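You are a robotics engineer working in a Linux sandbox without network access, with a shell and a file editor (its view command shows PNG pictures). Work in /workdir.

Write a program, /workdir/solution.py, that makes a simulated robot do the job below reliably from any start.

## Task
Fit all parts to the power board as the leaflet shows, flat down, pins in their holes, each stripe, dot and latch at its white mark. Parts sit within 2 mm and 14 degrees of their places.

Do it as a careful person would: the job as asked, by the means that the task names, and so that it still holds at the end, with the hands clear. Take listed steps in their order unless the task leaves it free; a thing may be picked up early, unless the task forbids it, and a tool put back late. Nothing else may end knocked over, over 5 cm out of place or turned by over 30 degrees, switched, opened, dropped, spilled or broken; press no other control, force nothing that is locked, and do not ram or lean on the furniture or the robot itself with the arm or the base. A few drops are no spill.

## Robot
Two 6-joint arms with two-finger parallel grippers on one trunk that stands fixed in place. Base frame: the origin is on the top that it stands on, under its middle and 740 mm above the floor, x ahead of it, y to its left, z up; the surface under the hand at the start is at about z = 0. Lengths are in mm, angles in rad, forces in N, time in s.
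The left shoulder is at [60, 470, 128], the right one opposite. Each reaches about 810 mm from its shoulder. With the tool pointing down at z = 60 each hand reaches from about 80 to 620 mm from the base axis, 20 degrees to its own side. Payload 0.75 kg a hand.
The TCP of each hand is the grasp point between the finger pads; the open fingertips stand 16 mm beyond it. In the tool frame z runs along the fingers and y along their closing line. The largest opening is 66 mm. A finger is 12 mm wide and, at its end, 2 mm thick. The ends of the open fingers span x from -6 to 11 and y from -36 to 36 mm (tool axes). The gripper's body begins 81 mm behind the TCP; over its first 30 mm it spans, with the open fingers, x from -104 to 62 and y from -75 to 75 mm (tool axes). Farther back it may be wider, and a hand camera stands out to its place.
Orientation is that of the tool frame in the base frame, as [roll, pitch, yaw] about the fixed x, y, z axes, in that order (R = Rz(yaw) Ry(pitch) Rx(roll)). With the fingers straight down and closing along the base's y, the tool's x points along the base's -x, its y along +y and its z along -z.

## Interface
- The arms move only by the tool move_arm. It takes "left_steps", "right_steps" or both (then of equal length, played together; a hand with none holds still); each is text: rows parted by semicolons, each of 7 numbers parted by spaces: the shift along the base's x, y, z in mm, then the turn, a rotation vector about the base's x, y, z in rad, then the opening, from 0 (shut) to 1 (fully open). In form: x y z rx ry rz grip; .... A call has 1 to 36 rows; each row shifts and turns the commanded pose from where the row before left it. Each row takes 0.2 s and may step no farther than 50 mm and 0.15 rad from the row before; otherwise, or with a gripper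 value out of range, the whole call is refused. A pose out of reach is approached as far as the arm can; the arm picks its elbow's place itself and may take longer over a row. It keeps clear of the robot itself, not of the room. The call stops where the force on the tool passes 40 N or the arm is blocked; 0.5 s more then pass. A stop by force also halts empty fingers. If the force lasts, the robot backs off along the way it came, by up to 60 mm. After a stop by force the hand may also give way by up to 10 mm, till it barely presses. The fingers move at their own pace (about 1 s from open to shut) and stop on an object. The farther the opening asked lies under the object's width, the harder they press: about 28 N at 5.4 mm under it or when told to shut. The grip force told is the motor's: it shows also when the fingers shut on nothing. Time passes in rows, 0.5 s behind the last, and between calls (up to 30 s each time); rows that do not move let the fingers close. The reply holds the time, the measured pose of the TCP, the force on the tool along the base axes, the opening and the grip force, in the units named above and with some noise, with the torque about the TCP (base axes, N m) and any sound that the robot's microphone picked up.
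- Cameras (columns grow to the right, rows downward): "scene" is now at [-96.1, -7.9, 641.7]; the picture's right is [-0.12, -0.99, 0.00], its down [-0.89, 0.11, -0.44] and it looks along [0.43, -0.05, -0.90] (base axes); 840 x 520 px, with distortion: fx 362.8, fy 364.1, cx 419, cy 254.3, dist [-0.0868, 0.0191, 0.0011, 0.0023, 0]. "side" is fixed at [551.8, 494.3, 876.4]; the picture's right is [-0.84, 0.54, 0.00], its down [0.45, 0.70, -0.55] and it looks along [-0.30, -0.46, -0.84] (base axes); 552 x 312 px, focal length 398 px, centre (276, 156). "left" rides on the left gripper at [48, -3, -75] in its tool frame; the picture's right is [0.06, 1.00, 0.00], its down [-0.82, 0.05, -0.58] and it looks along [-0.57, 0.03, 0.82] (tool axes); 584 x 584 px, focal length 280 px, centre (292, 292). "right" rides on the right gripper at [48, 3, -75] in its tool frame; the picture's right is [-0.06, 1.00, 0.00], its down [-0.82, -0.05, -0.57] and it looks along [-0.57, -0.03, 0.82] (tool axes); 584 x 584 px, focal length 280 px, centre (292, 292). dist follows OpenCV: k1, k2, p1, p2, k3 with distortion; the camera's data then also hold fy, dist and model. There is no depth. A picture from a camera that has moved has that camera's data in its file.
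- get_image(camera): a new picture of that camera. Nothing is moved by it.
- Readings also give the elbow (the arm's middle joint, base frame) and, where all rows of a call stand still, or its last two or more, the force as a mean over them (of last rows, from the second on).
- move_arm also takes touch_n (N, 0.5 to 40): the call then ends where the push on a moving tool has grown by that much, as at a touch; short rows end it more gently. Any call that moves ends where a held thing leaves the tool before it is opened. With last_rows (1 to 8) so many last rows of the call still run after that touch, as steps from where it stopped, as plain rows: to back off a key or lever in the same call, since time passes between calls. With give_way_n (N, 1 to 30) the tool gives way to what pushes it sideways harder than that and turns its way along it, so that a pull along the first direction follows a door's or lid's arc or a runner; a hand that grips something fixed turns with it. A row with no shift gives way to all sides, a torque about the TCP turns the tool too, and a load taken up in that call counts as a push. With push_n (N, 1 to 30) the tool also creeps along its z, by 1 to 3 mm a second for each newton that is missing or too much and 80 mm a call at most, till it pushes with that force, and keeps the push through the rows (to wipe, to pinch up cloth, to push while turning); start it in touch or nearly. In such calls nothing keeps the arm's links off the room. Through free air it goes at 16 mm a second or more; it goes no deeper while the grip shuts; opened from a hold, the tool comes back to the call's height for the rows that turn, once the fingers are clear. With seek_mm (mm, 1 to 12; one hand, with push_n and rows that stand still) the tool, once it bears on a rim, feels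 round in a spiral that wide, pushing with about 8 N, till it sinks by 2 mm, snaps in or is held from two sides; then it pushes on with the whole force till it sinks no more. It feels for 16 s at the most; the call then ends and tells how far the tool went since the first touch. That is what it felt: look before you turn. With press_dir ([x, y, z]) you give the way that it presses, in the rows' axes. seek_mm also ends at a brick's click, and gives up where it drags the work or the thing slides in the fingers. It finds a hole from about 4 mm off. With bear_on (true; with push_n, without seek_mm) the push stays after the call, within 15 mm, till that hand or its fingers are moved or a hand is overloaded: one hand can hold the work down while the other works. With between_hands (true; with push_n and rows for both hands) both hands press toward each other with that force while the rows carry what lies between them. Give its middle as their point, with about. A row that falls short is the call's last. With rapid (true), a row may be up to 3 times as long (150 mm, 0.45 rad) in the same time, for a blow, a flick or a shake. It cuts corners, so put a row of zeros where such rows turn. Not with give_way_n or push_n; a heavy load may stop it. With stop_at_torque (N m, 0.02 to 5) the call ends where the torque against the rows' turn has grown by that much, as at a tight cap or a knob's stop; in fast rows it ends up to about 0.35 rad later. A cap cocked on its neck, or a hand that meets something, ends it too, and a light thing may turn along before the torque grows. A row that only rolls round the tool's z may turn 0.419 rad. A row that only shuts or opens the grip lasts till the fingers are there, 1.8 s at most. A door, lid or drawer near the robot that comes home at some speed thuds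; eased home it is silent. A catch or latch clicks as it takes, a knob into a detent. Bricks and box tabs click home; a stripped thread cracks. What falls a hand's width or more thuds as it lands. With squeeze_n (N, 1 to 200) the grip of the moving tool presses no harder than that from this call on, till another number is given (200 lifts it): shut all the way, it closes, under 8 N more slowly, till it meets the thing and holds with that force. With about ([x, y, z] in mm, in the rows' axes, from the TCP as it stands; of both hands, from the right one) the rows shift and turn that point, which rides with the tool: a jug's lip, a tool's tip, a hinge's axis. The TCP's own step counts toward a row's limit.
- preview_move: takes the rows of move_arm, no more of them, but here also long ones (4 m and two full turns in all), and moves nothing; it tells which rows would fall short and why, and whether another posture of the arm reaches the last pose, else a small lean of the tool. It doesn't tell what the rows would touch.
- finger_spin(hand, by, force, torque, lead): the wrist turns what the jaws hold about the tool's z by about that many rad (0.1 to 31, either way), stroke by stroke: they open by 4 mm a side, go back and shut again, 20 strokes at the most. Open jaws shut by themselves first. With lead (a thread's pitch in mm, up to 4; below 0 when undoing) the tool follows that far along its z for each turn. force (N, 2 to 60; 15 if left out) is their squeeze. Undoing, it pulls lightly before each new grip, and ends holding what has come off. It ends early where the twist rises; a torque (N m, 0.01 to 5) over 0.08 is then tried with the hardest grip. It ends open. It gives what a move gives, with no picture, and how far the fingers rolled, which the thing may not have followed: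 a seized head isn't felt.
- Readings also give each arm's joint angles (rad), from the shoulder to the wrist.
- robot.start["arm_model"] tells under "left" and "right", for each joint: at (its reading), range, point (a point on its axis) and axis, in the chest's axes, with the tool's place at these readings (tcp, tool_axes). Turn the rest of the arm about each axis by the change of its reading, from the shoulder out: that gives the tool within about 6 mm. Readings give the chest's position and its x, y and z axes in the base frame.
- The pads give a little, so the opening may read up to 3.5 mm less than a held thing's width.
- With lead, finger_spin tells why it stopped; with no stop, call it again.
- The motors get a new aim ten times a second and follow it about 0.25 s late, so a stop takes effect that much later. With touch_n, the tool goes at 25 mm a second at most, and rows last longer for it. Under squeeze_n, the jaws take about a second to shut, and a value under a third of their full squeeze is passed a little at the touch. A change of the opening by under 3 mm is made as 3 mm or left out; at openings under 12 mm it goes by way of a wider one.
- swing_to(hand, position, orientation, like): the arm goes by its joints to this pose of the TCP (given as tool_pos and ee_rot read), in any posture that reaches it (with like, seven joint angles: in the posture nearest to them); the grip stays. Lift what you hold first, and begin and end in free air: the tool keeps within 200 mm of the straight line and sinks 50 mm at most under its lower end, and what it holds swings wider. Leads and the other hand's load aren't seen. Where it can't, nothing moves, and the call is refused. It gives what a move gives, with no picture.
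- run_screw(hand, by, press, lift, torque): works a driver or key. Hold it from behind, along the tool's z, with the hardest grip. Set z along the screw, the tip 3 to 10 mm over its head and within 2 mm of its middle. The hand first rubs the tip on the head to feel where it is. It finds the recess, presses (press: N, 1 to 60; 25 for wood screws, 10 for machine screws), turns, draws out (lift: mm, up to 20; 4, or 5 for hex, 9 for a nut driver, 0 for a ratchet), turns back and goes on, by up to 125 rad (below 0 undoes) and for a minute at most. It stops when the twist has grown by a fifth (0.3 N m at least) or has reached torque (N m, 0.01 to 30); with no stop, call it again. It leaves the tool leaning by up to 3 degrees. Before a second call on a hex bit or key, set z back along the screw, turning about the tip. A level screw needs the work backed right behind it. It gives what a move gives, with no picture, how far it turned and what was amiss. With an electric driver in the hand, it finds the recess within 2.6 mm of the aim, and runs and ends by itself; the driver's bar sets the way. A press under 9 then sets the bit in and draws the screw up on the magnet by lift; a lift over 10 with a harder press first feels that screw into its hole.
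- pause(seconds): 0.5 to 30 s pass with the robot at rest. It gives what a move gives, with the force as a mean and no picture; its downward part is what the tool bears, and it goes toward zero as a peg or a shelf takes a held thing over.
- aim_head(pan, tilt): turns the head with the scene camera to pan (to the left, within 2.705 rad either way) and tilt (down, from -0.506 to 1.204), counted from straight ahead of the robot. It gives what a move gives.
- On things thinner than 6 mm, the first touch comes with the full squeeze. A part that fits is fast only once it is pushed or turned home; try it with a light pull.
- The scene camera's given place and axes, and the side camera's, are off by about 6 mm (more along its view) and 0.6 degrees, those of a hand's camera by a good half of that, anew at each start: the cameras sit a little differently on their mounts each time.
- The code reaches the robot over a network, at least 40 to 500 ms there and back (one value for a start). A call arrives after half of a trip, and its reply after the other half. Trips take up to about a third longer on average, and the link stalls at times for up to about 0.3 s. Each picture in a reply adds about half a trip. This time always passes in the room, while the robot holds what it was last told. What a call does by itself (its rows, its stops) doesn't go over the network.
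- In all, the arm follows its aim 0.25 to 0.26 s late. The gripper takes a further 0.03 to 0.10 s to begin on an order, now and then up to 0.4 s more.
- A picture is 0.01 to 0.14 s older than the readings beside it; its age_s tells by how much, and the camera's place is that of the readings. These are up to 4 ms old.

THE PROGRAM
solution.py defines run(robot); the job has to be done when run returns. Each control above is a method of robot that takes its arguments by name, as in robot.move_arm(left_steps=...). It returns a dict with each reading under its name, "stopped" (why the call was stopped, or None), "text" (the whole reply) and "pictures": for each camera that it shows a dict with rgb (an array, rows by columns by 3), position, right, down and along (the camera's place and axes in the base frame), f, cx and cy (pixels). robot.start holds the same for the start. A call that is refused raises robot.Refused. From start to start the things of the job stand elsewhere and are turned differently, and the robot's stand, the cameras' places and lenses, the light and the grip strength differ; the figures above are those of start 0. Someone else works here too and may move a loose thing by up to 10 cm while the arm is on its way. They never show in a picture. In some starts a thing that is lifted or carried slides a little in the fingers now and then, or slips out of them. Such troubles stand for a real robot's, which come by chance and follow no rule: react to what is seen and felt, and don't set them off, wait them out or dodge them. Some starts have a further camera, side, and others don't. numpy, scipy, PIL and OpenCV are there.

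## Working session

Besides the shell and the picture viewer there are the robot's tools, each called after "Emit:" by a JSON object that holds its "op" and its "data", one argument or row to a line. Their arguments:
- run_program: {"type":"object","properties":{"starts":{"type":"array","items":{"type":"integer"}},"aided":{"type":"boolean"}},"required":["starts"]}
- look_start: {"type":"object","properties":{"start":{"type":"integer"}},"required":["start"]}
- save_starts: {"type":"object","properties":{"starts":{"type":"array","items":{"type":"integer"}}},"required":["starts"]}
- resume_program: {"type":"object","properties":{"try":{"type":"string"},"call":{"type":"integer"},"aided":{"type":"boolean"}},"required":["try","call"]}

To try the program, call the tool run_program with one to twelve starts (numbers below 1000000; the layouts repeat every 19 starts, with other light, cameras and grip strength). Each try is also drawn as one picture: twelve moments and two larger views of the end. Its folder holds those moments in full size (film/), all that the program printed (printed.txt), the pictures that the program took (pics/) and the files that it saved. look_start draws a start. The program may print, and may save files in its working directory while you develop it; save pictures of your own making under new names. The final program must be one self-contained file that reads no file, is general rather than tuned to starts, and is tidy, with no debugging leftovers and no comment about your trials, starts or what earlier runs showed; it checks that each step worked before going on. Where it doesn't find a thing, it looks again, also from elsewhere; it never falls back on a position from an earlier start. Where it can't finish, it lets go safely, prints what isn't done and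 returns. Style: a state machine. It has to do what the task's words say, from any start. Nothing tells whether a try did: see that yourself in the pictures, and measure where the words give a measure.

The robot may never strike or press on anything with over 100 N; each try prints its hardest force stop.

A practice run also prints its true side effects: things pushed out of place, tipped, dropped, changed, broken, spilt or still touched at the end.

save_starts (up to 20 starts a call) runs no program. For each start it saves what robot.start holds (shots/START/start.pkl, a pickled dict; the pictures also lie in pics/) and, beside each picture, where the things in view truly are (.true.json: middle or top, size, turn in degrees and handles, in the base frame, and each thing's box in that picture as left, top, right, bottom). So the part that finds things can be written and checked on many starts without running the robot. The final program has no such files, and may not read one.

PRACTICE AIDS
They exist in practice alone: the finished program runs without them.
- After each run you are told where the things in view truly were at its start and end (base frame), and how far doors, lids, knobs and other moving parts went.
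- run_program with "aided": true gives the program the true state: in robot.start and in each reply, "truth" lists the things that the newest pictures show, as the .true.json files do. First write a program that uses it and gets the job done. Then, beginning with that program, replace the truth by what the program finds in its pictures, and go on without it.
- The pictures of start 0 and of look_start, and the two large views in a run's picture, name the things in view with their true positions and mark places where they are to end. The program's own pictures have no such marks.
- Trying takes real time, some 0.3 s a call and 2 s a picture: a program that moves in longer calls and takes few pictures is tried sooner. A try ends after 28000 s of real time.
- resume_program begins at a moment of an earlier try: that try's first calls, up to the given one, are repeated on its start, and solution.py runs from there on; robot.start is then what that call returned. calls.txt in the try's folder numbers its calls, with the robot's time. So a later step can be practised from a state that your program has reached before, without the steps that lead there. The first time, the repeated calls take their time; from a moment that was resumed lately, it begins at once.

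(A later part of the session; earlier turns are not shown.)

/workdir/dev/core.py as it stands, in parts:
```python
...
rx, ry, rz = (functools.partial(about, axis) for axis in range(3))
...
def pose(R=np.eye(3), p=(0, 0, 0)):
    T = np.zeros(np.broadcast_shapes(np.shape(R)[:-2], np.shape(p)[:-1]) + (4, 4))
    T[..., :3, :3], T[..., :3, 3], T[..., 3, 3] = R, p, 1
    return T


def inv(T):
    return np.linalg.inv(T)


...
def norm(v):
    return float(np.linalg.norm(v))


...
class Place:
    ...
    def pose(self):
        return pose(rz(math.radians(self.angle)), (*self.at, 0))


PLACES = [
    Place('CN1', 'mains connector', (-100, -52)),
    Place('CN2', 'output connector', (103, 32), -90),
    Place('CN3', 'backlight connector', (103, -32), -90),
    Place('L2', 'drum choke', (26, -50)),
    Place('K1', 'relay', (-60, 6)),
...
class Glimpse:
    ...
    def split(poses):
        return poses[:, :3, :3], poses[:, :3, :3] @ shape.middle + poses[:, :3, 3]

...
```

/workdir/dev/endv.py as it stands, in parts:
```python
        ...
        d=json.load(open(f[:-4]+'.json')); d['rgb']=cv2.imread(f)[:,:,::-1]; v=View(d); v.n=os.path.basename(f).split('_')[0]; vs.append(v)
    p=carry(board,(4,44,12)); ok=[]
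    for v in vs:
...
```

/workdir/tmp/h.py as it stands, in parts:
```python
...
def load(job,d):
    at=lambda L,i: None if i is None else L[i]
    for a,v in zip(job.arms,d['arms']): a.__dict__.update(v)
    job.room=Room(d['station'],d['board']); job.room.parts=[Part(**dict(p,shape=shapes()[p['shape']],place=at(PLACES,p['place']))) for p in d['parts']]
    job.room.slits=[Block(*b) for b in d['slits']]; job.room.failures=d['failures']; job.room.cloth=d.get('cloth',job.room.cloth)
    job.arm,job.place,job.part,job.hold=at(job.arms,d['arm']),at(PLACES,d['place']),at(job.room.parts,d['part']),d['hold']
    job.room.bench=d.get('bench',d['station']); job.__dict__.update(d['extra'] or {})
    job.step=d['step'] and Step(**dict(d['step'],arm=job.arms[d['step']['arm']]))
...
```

View /workdir/tmp/end0.png

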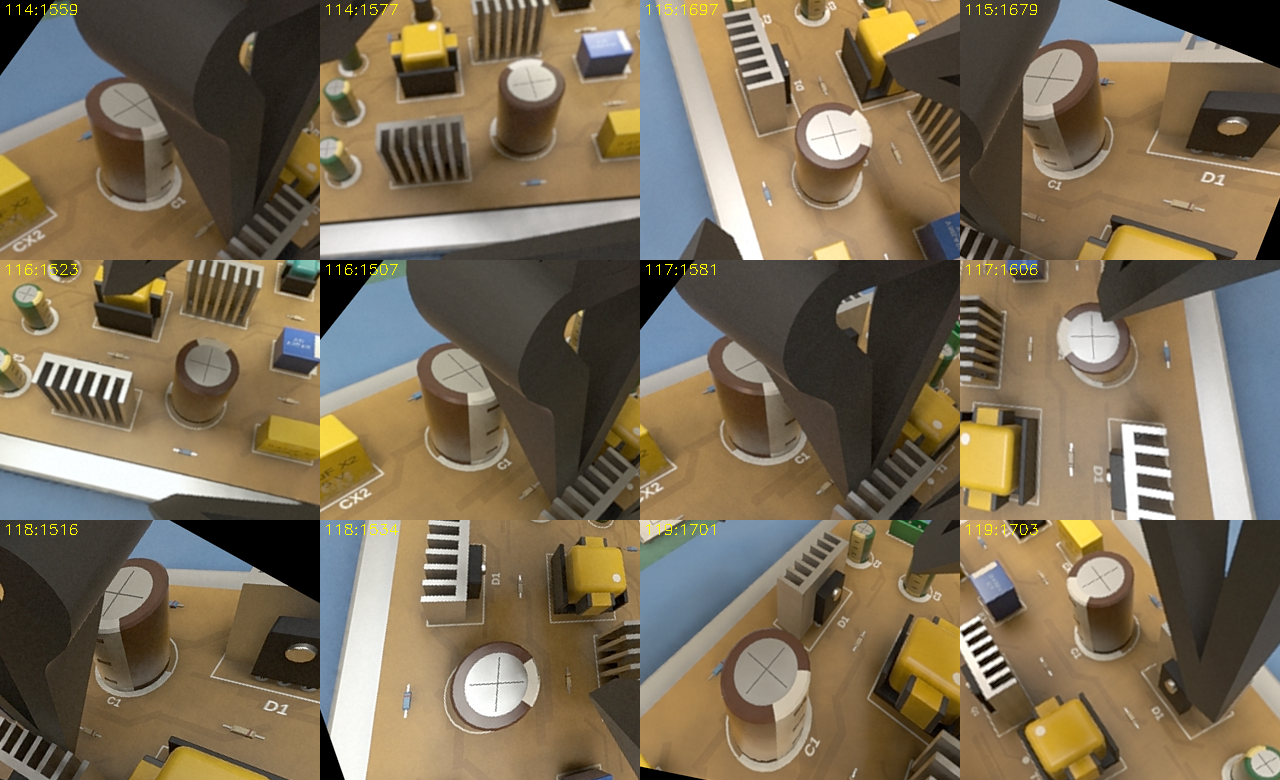

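View /workdir/tmp/end1.png

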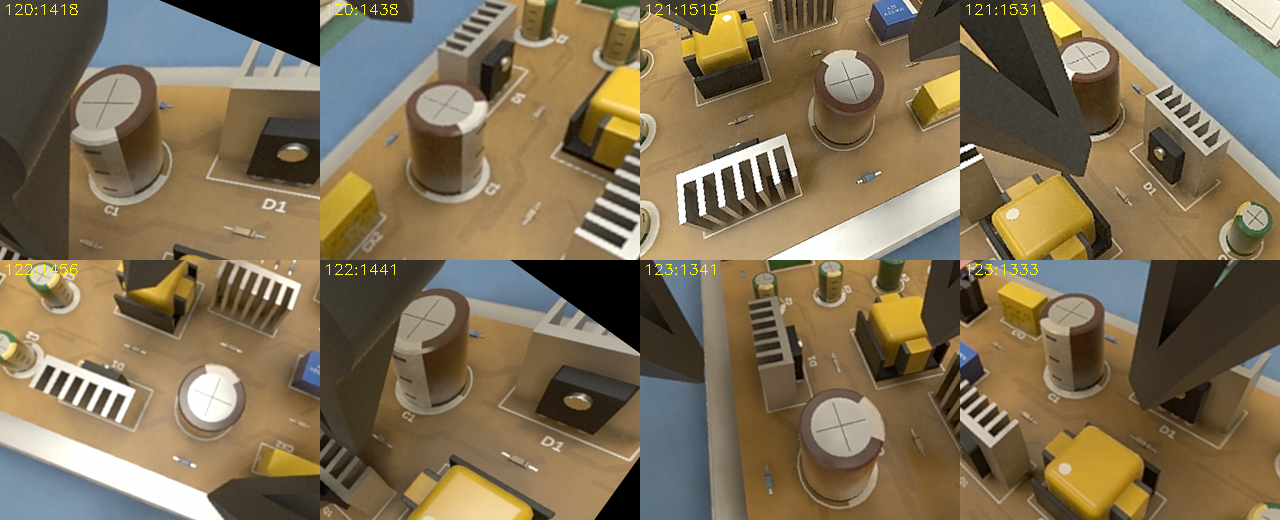

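```bash
cd /workdir/dev; export PYTHONPATH=.:../tmp:$PYTHONPATH; cat ../runs/032_start114/pics/998_right.json | cut -c1-500; grep -n -A12 "def rest" ../solution.py; grep -n "\.rest(\|pause" ../solution.py; cat > ../tmp/order.py <<'E'
import sys,glob,json,os,re
from core import *
boards={114:(310,11,-90),115:(358,-39,-90),116:(360,11,-90),117:(309,10,-90),118:(360,-40,-90),119:(360,-40,-90),120:(358,-40,-90),121:(308,11,-90),122:(252,-42,-159),123:(310,10,-90)}
want=[p.label for p in PLACES]
for s,(x,y,a) in boards.items():
    board=pose(rz(np.radians(a)),(x,y,24)); seats=np.array([(board@p.pose)[:3,3] for p in PLACES]); seq=[]
    fs=sorted([f for f in glob.glob(f'/workdir/runs/032_start{s}/pics/*.json') if f.endswith(('left.json','right.json'))],key=lambda f:int(os.path.basename(f).split('_')[0]))
    for f in fs:
        d=json.load(open(f)); C=np.c_[d['right'],d['down'],d['along']]; sg=1 if 'left' in f else -1
        M=np.c_[(0.06*sg,1,0),(-0.82,0.05*sg,-0.575),(-0.57,0.03*sg,0.82)]; R=C@np.linalg.inv(M); tcp=np.array(d['position'])-R@(48,-3*sg,-75)
        tip=tcp+8*R[:,2]; r=np.linalg.norm((seats-tip)[:,:2],axis=1); k=r.argmin()
        if r[k]<20 and tip[2]<56:
            n=int(os.path.basename(f).split('_')[0])
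            if seq and seq[-1][0]==want[k]: seq[-1][2]+=1
            else: seq.append([want[k],n,1])
    got=[q[0] for q in seq]
    print(s,'IN ORDER' if got==want else 'DIFFERS',' '.join(f'{l}x{c}' for l,n,c in seq))
    L=[l.split() for l in open(f'/workdir/runs/032_start{s}/calls.txt')]
    print('    pauses',[(int(b[0]),round(float(b[1])-float(a[1]),1)) for a,b in zip(L,L[1:]) if b[3]=='pause' and float(b[1])-float(a[1])<9], 'long',sum(b[3]=='pause' and float(b[1])-float(a[1])>=9 for a,b in zip(L,L[1:])))
E
python3 ../tmp/order.py
```

```text
{"position": [403.0, -47.9, 163.2], "right": [0.2141, -0.9758, -0.0444], "down": [-0.7937, -0.2002, 0.5744], "along": [-0.5694, -0.0878, -0.8173], "f": 279.6, "cx": 292.0, "cy": 292.0, "age_s": 0.032}
1473:    def rest(self, seconds):
1474-        self.take(self.robot.pause(seconds=seconds))
1475-
1476-    def route(self, blocks, goal):
1477-        """Postures that lead to goal with room to spare, or None."""
1478-        if np.isnan(goal).any():
1479-            return None
1480-        least = self.clearance(blocks, np.array([self.q, goal]))
1481-        ends = self.tool_at(np.array([self.q, goal]))
1482-
1483-        def free(path):
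1484-            if np.isnan(path).any():
1485-                return False
1474:        self.take(self.robot.pause(seconds=seconds))
2360:                arm.rest(15)
2563:        arm.rest(0.5)
114 IN ORDER CN1x3 CN2x3 CN3x5 L2x3 K1x26 L1x2 CX1x2 CX2x2 T1x4 T2x2 C2x2 C3x2 C4x3 C5x2 C1x2 D1x2 Q1x5
    pauses [(500, 1.3), (1126, 1.3)] long 0
115 IN ORDER CN1x3 CN2x8 CN3x3 L2x3 K1x2 L1x3 CX1x2 CX2x2 T1x3 T2x2 C2x3 C3x2 C4x6 C5x2 C1x1 D1x2 Q1x1
    pauses [(328, 1.5), (388, 1.3), (926, 1.3)] long 21
116 IN ORDER CN1x2 CN2x8 CN3x3 L2x7 K1x7 L1x2 CX1x2 CX2x2 T1x1 T2x4 C2x2 C3x6 C4x2 C5x6 C1x2 D1x2 Q1x1
    pauses [(965, 1.5), (1035, 1.6)] long 50
117 IN ORDER CN1x3 CN2x3 CN3x3 L2x3 K1x3 L1x2 CX1x2 CX2x2 T1x2 T2x3 C2x4 C3x2 C4x4 C5x2 C1x1 D1x2 Q1x2
    pauses [(440, 1.2)] long 25
118 IN ORDER CN1x3 CN2x5 CN3x4 L2x8 K1x3 L1x2 CX1x3 CX2x2 T1x2 T2x6 C2x2 C3x2 C4x2 C5x3 C1x2 D1x5 Q1x3
    pauses [(267, 1.2), (499, 1.2)] long 0
119 IN ORDER CN1x3 CN2x3 CN3x3 L2x27 K1x4 L1x6 CX1x3 CX2x2 T1x2 T2x3 C2x2 C3x3 C4x3 C5x2 C1x5 D1x2 Q1x1
    pauses [(457, 1.5), (494, 1.5), (1528, 1.4)] long 16
120 IN ORDER CN1x4 CN2x3 CN3x7 L2x5 K1x3 L1x2 CX1x6 CX2x3 T1x2 T2x2 C2x3 C3x4 C4x2 C5x2 C1x1 D1x2 Q1x4
    pauses [] long 37
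121 IN ORDER CN1x3 CN2x4 CN3x3 L2x4 K1x2 L1x3 CX1x2 CX2x2 T1x4 T2x2 C2x2 C3x2 C4x2 C5x2 C1x1 D1x2 Q1x1
    pauses [(1135, 1.1)] long 38
122 IN ORDER CN1x3 CN2x2 CN3x1 L2x1 K1x3 L1x2 CX1x2 CX2x1 T1x2 T2x2 C2x1 C3x1 C4x1 C5x1 C1x2 D1x1 Q1x2
    pauses [] long 9
123 IN ORDER CN1x3 CN2x3 CN3x3 L2x3 K1x3 L1x2 CX1x2 CX2x2 T1x1 T2x2 C2x2 C3x2 C4x2 C5x2 C1x1 D1x2 Q1x1
    pauses [] long 7
```

```bash
cd /workdir/dev; cat > ../tmp/rec.py <<'E'
import glob,os,cv2,numpy as np
ev={114:[500,1126],115:[328,388,926],116:[965,1035],117:[440],118:[267,499],119:[457,494,1528],121:[1135]}
tiles=[]
for s,ns in ev.items():
    L=[l.split() for l in open(f'/workdir/runs/032_start{s}/calls.txt')]
    gi=[int(l[0]) for l in L if l[3]=='get_image']
    fs=sorted([f for f in glob.glob(f'/workdir/runs/032_start{s}/pics/*.png') if int(os.path.basename(f).split('_')[0])>0],key=lambda f:int(os.path.basename(f).split('_')[0]))
    print(s,len(gi),len(fs))
    P=dict(zip(gi,fs[-len(gi):]))
    for n in ns:
        b=[k for k in gi if k<n][-1:]; a=[k for k in gi if k>n][:2]
        print('  ',n,''.join({'move_arm':'m','get_image':'I','pause':'P'}.get(l[3],'?') for l in L[n-14:n+10]))
        for k in b+a:
            im=cv2.imread(P[k])[::-1,::-1][150:510,112:472]; im=np.ascontiguousarray(cv2.resize(im,(270,270),interpolation=cv2.INTER_AREA))
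            cv2.putText(im,f'{s}:{k} ({n})',(3,14),0,.5,(0,255,255)); tiles.append(im)
for k in range(0,len(tiles),24):
    t=tiles[k:k+24]; t+=[np.zeros_like(t[0])]*(-len(t)%6)
    cv2.imwrite(f'/workdir/tmp/rec{k//24}.png',np.vstack([np.hstack(t[i:i+6]) for i in range(0,len(t),6)]))
E
python3 ../tmp/rec.py; export PYTHONPATH=.:../tmp:$PYTHONPATH; cp ../tmp/end0.png ../tmp/end0_032.png; sed 's/(4,44,12)/(-16,-16,12)/; s/end{k/q1_{k/; s/\[-14:\]/[-20:]/' endv.py > ../tmp/endq.py; python3 ../tmp/endq.py 032 "{117:(309,10,-90),116:(360,11,-90)}"
```

```text
114 576 576
   500 ImImImImmImImPImImImmmmm
   1126 mImImImImmImmPmmImImImIm
115 609 609
   328 mImImImmImImIPImmImImImm
   388 ImImImImmImImPImImImmmmm
   926 ImImImImImmImPmmImImImIm
116 542 542
   965 ImImImImmImImPImmImImImm
   1035 ImImImImmImImPImImImmmmm
117 572 572
   440 ImImImImmImImPImImImmmmm
118 560 560
   267 mmImImImImImIPmImImImImI
   499 ImImImImmImImPImImImmmmm
119 606 606
   457 mImImImmImImIPImImImImmI
   494 mImImImmImImIPImImImImmI
   1528 ImImImmImmmmmPmImImImImI
121 537 537
   1135 ImImImmImmmImPmImImImImI
```

View /workdir/tmp/rec0.png

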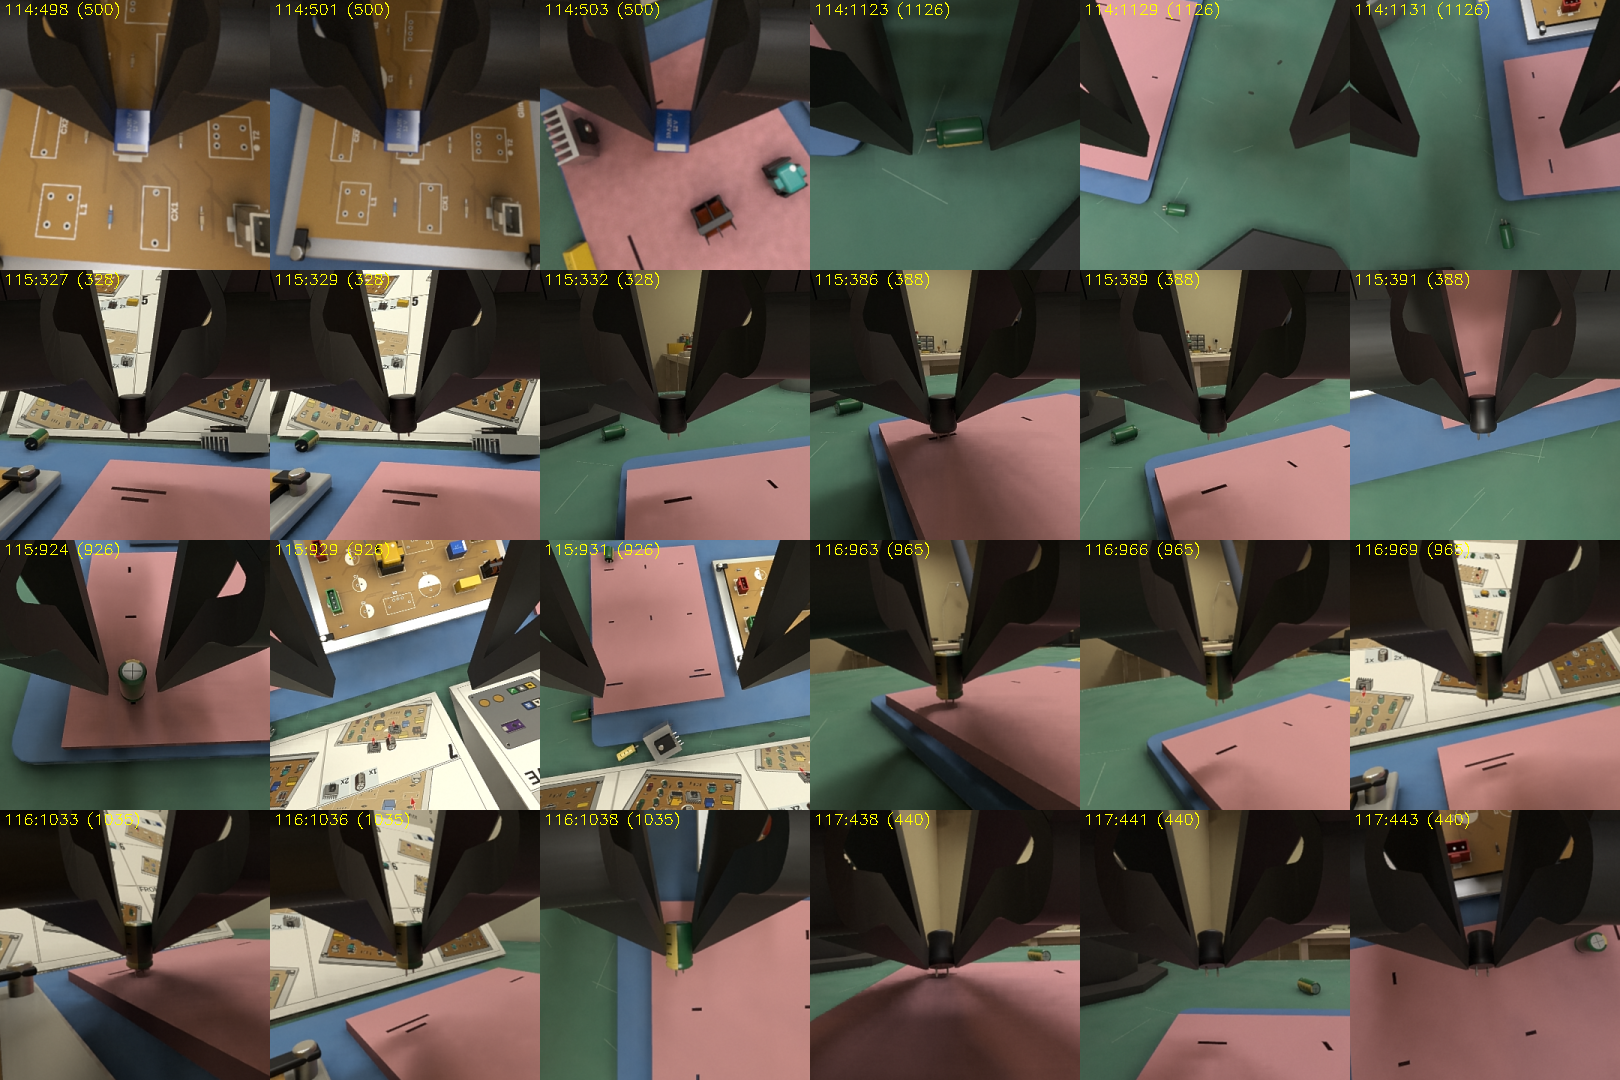

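View /workdir/tmp/rec1.png

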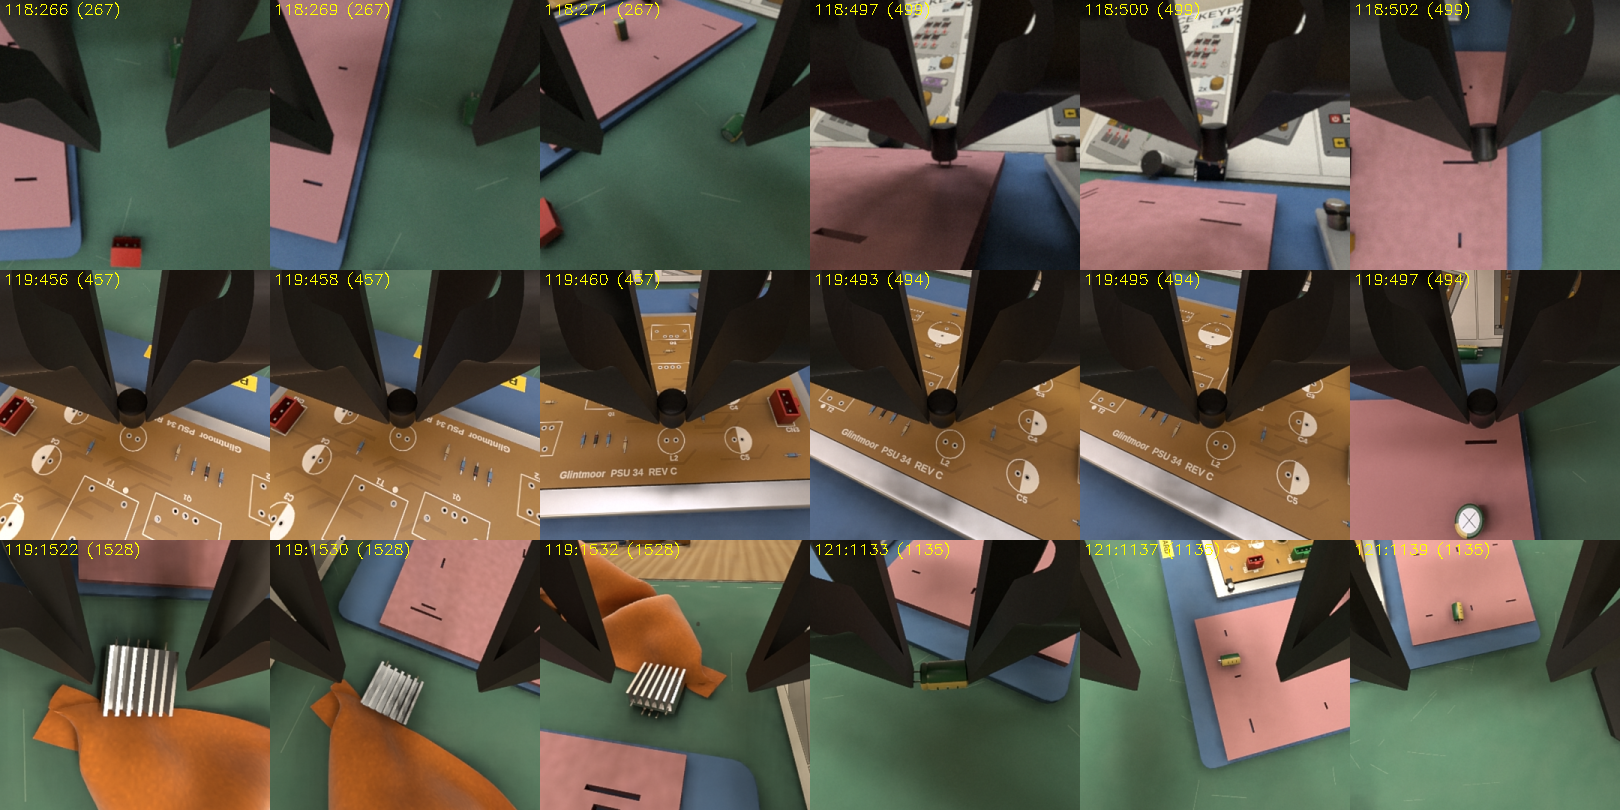

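View /workdir/tmp/q1_0.png

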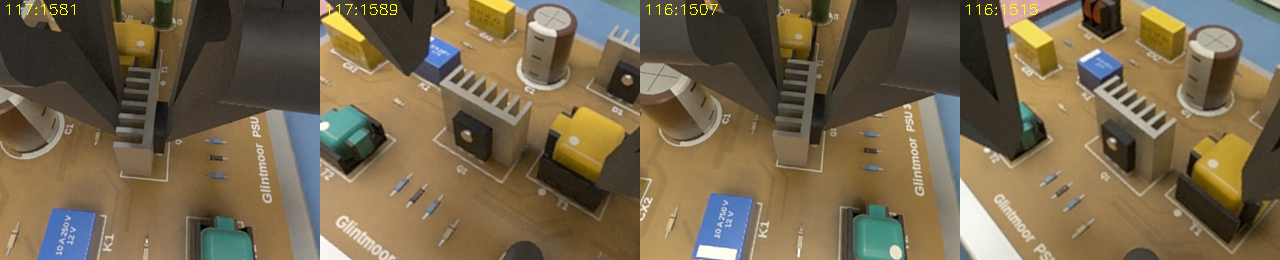

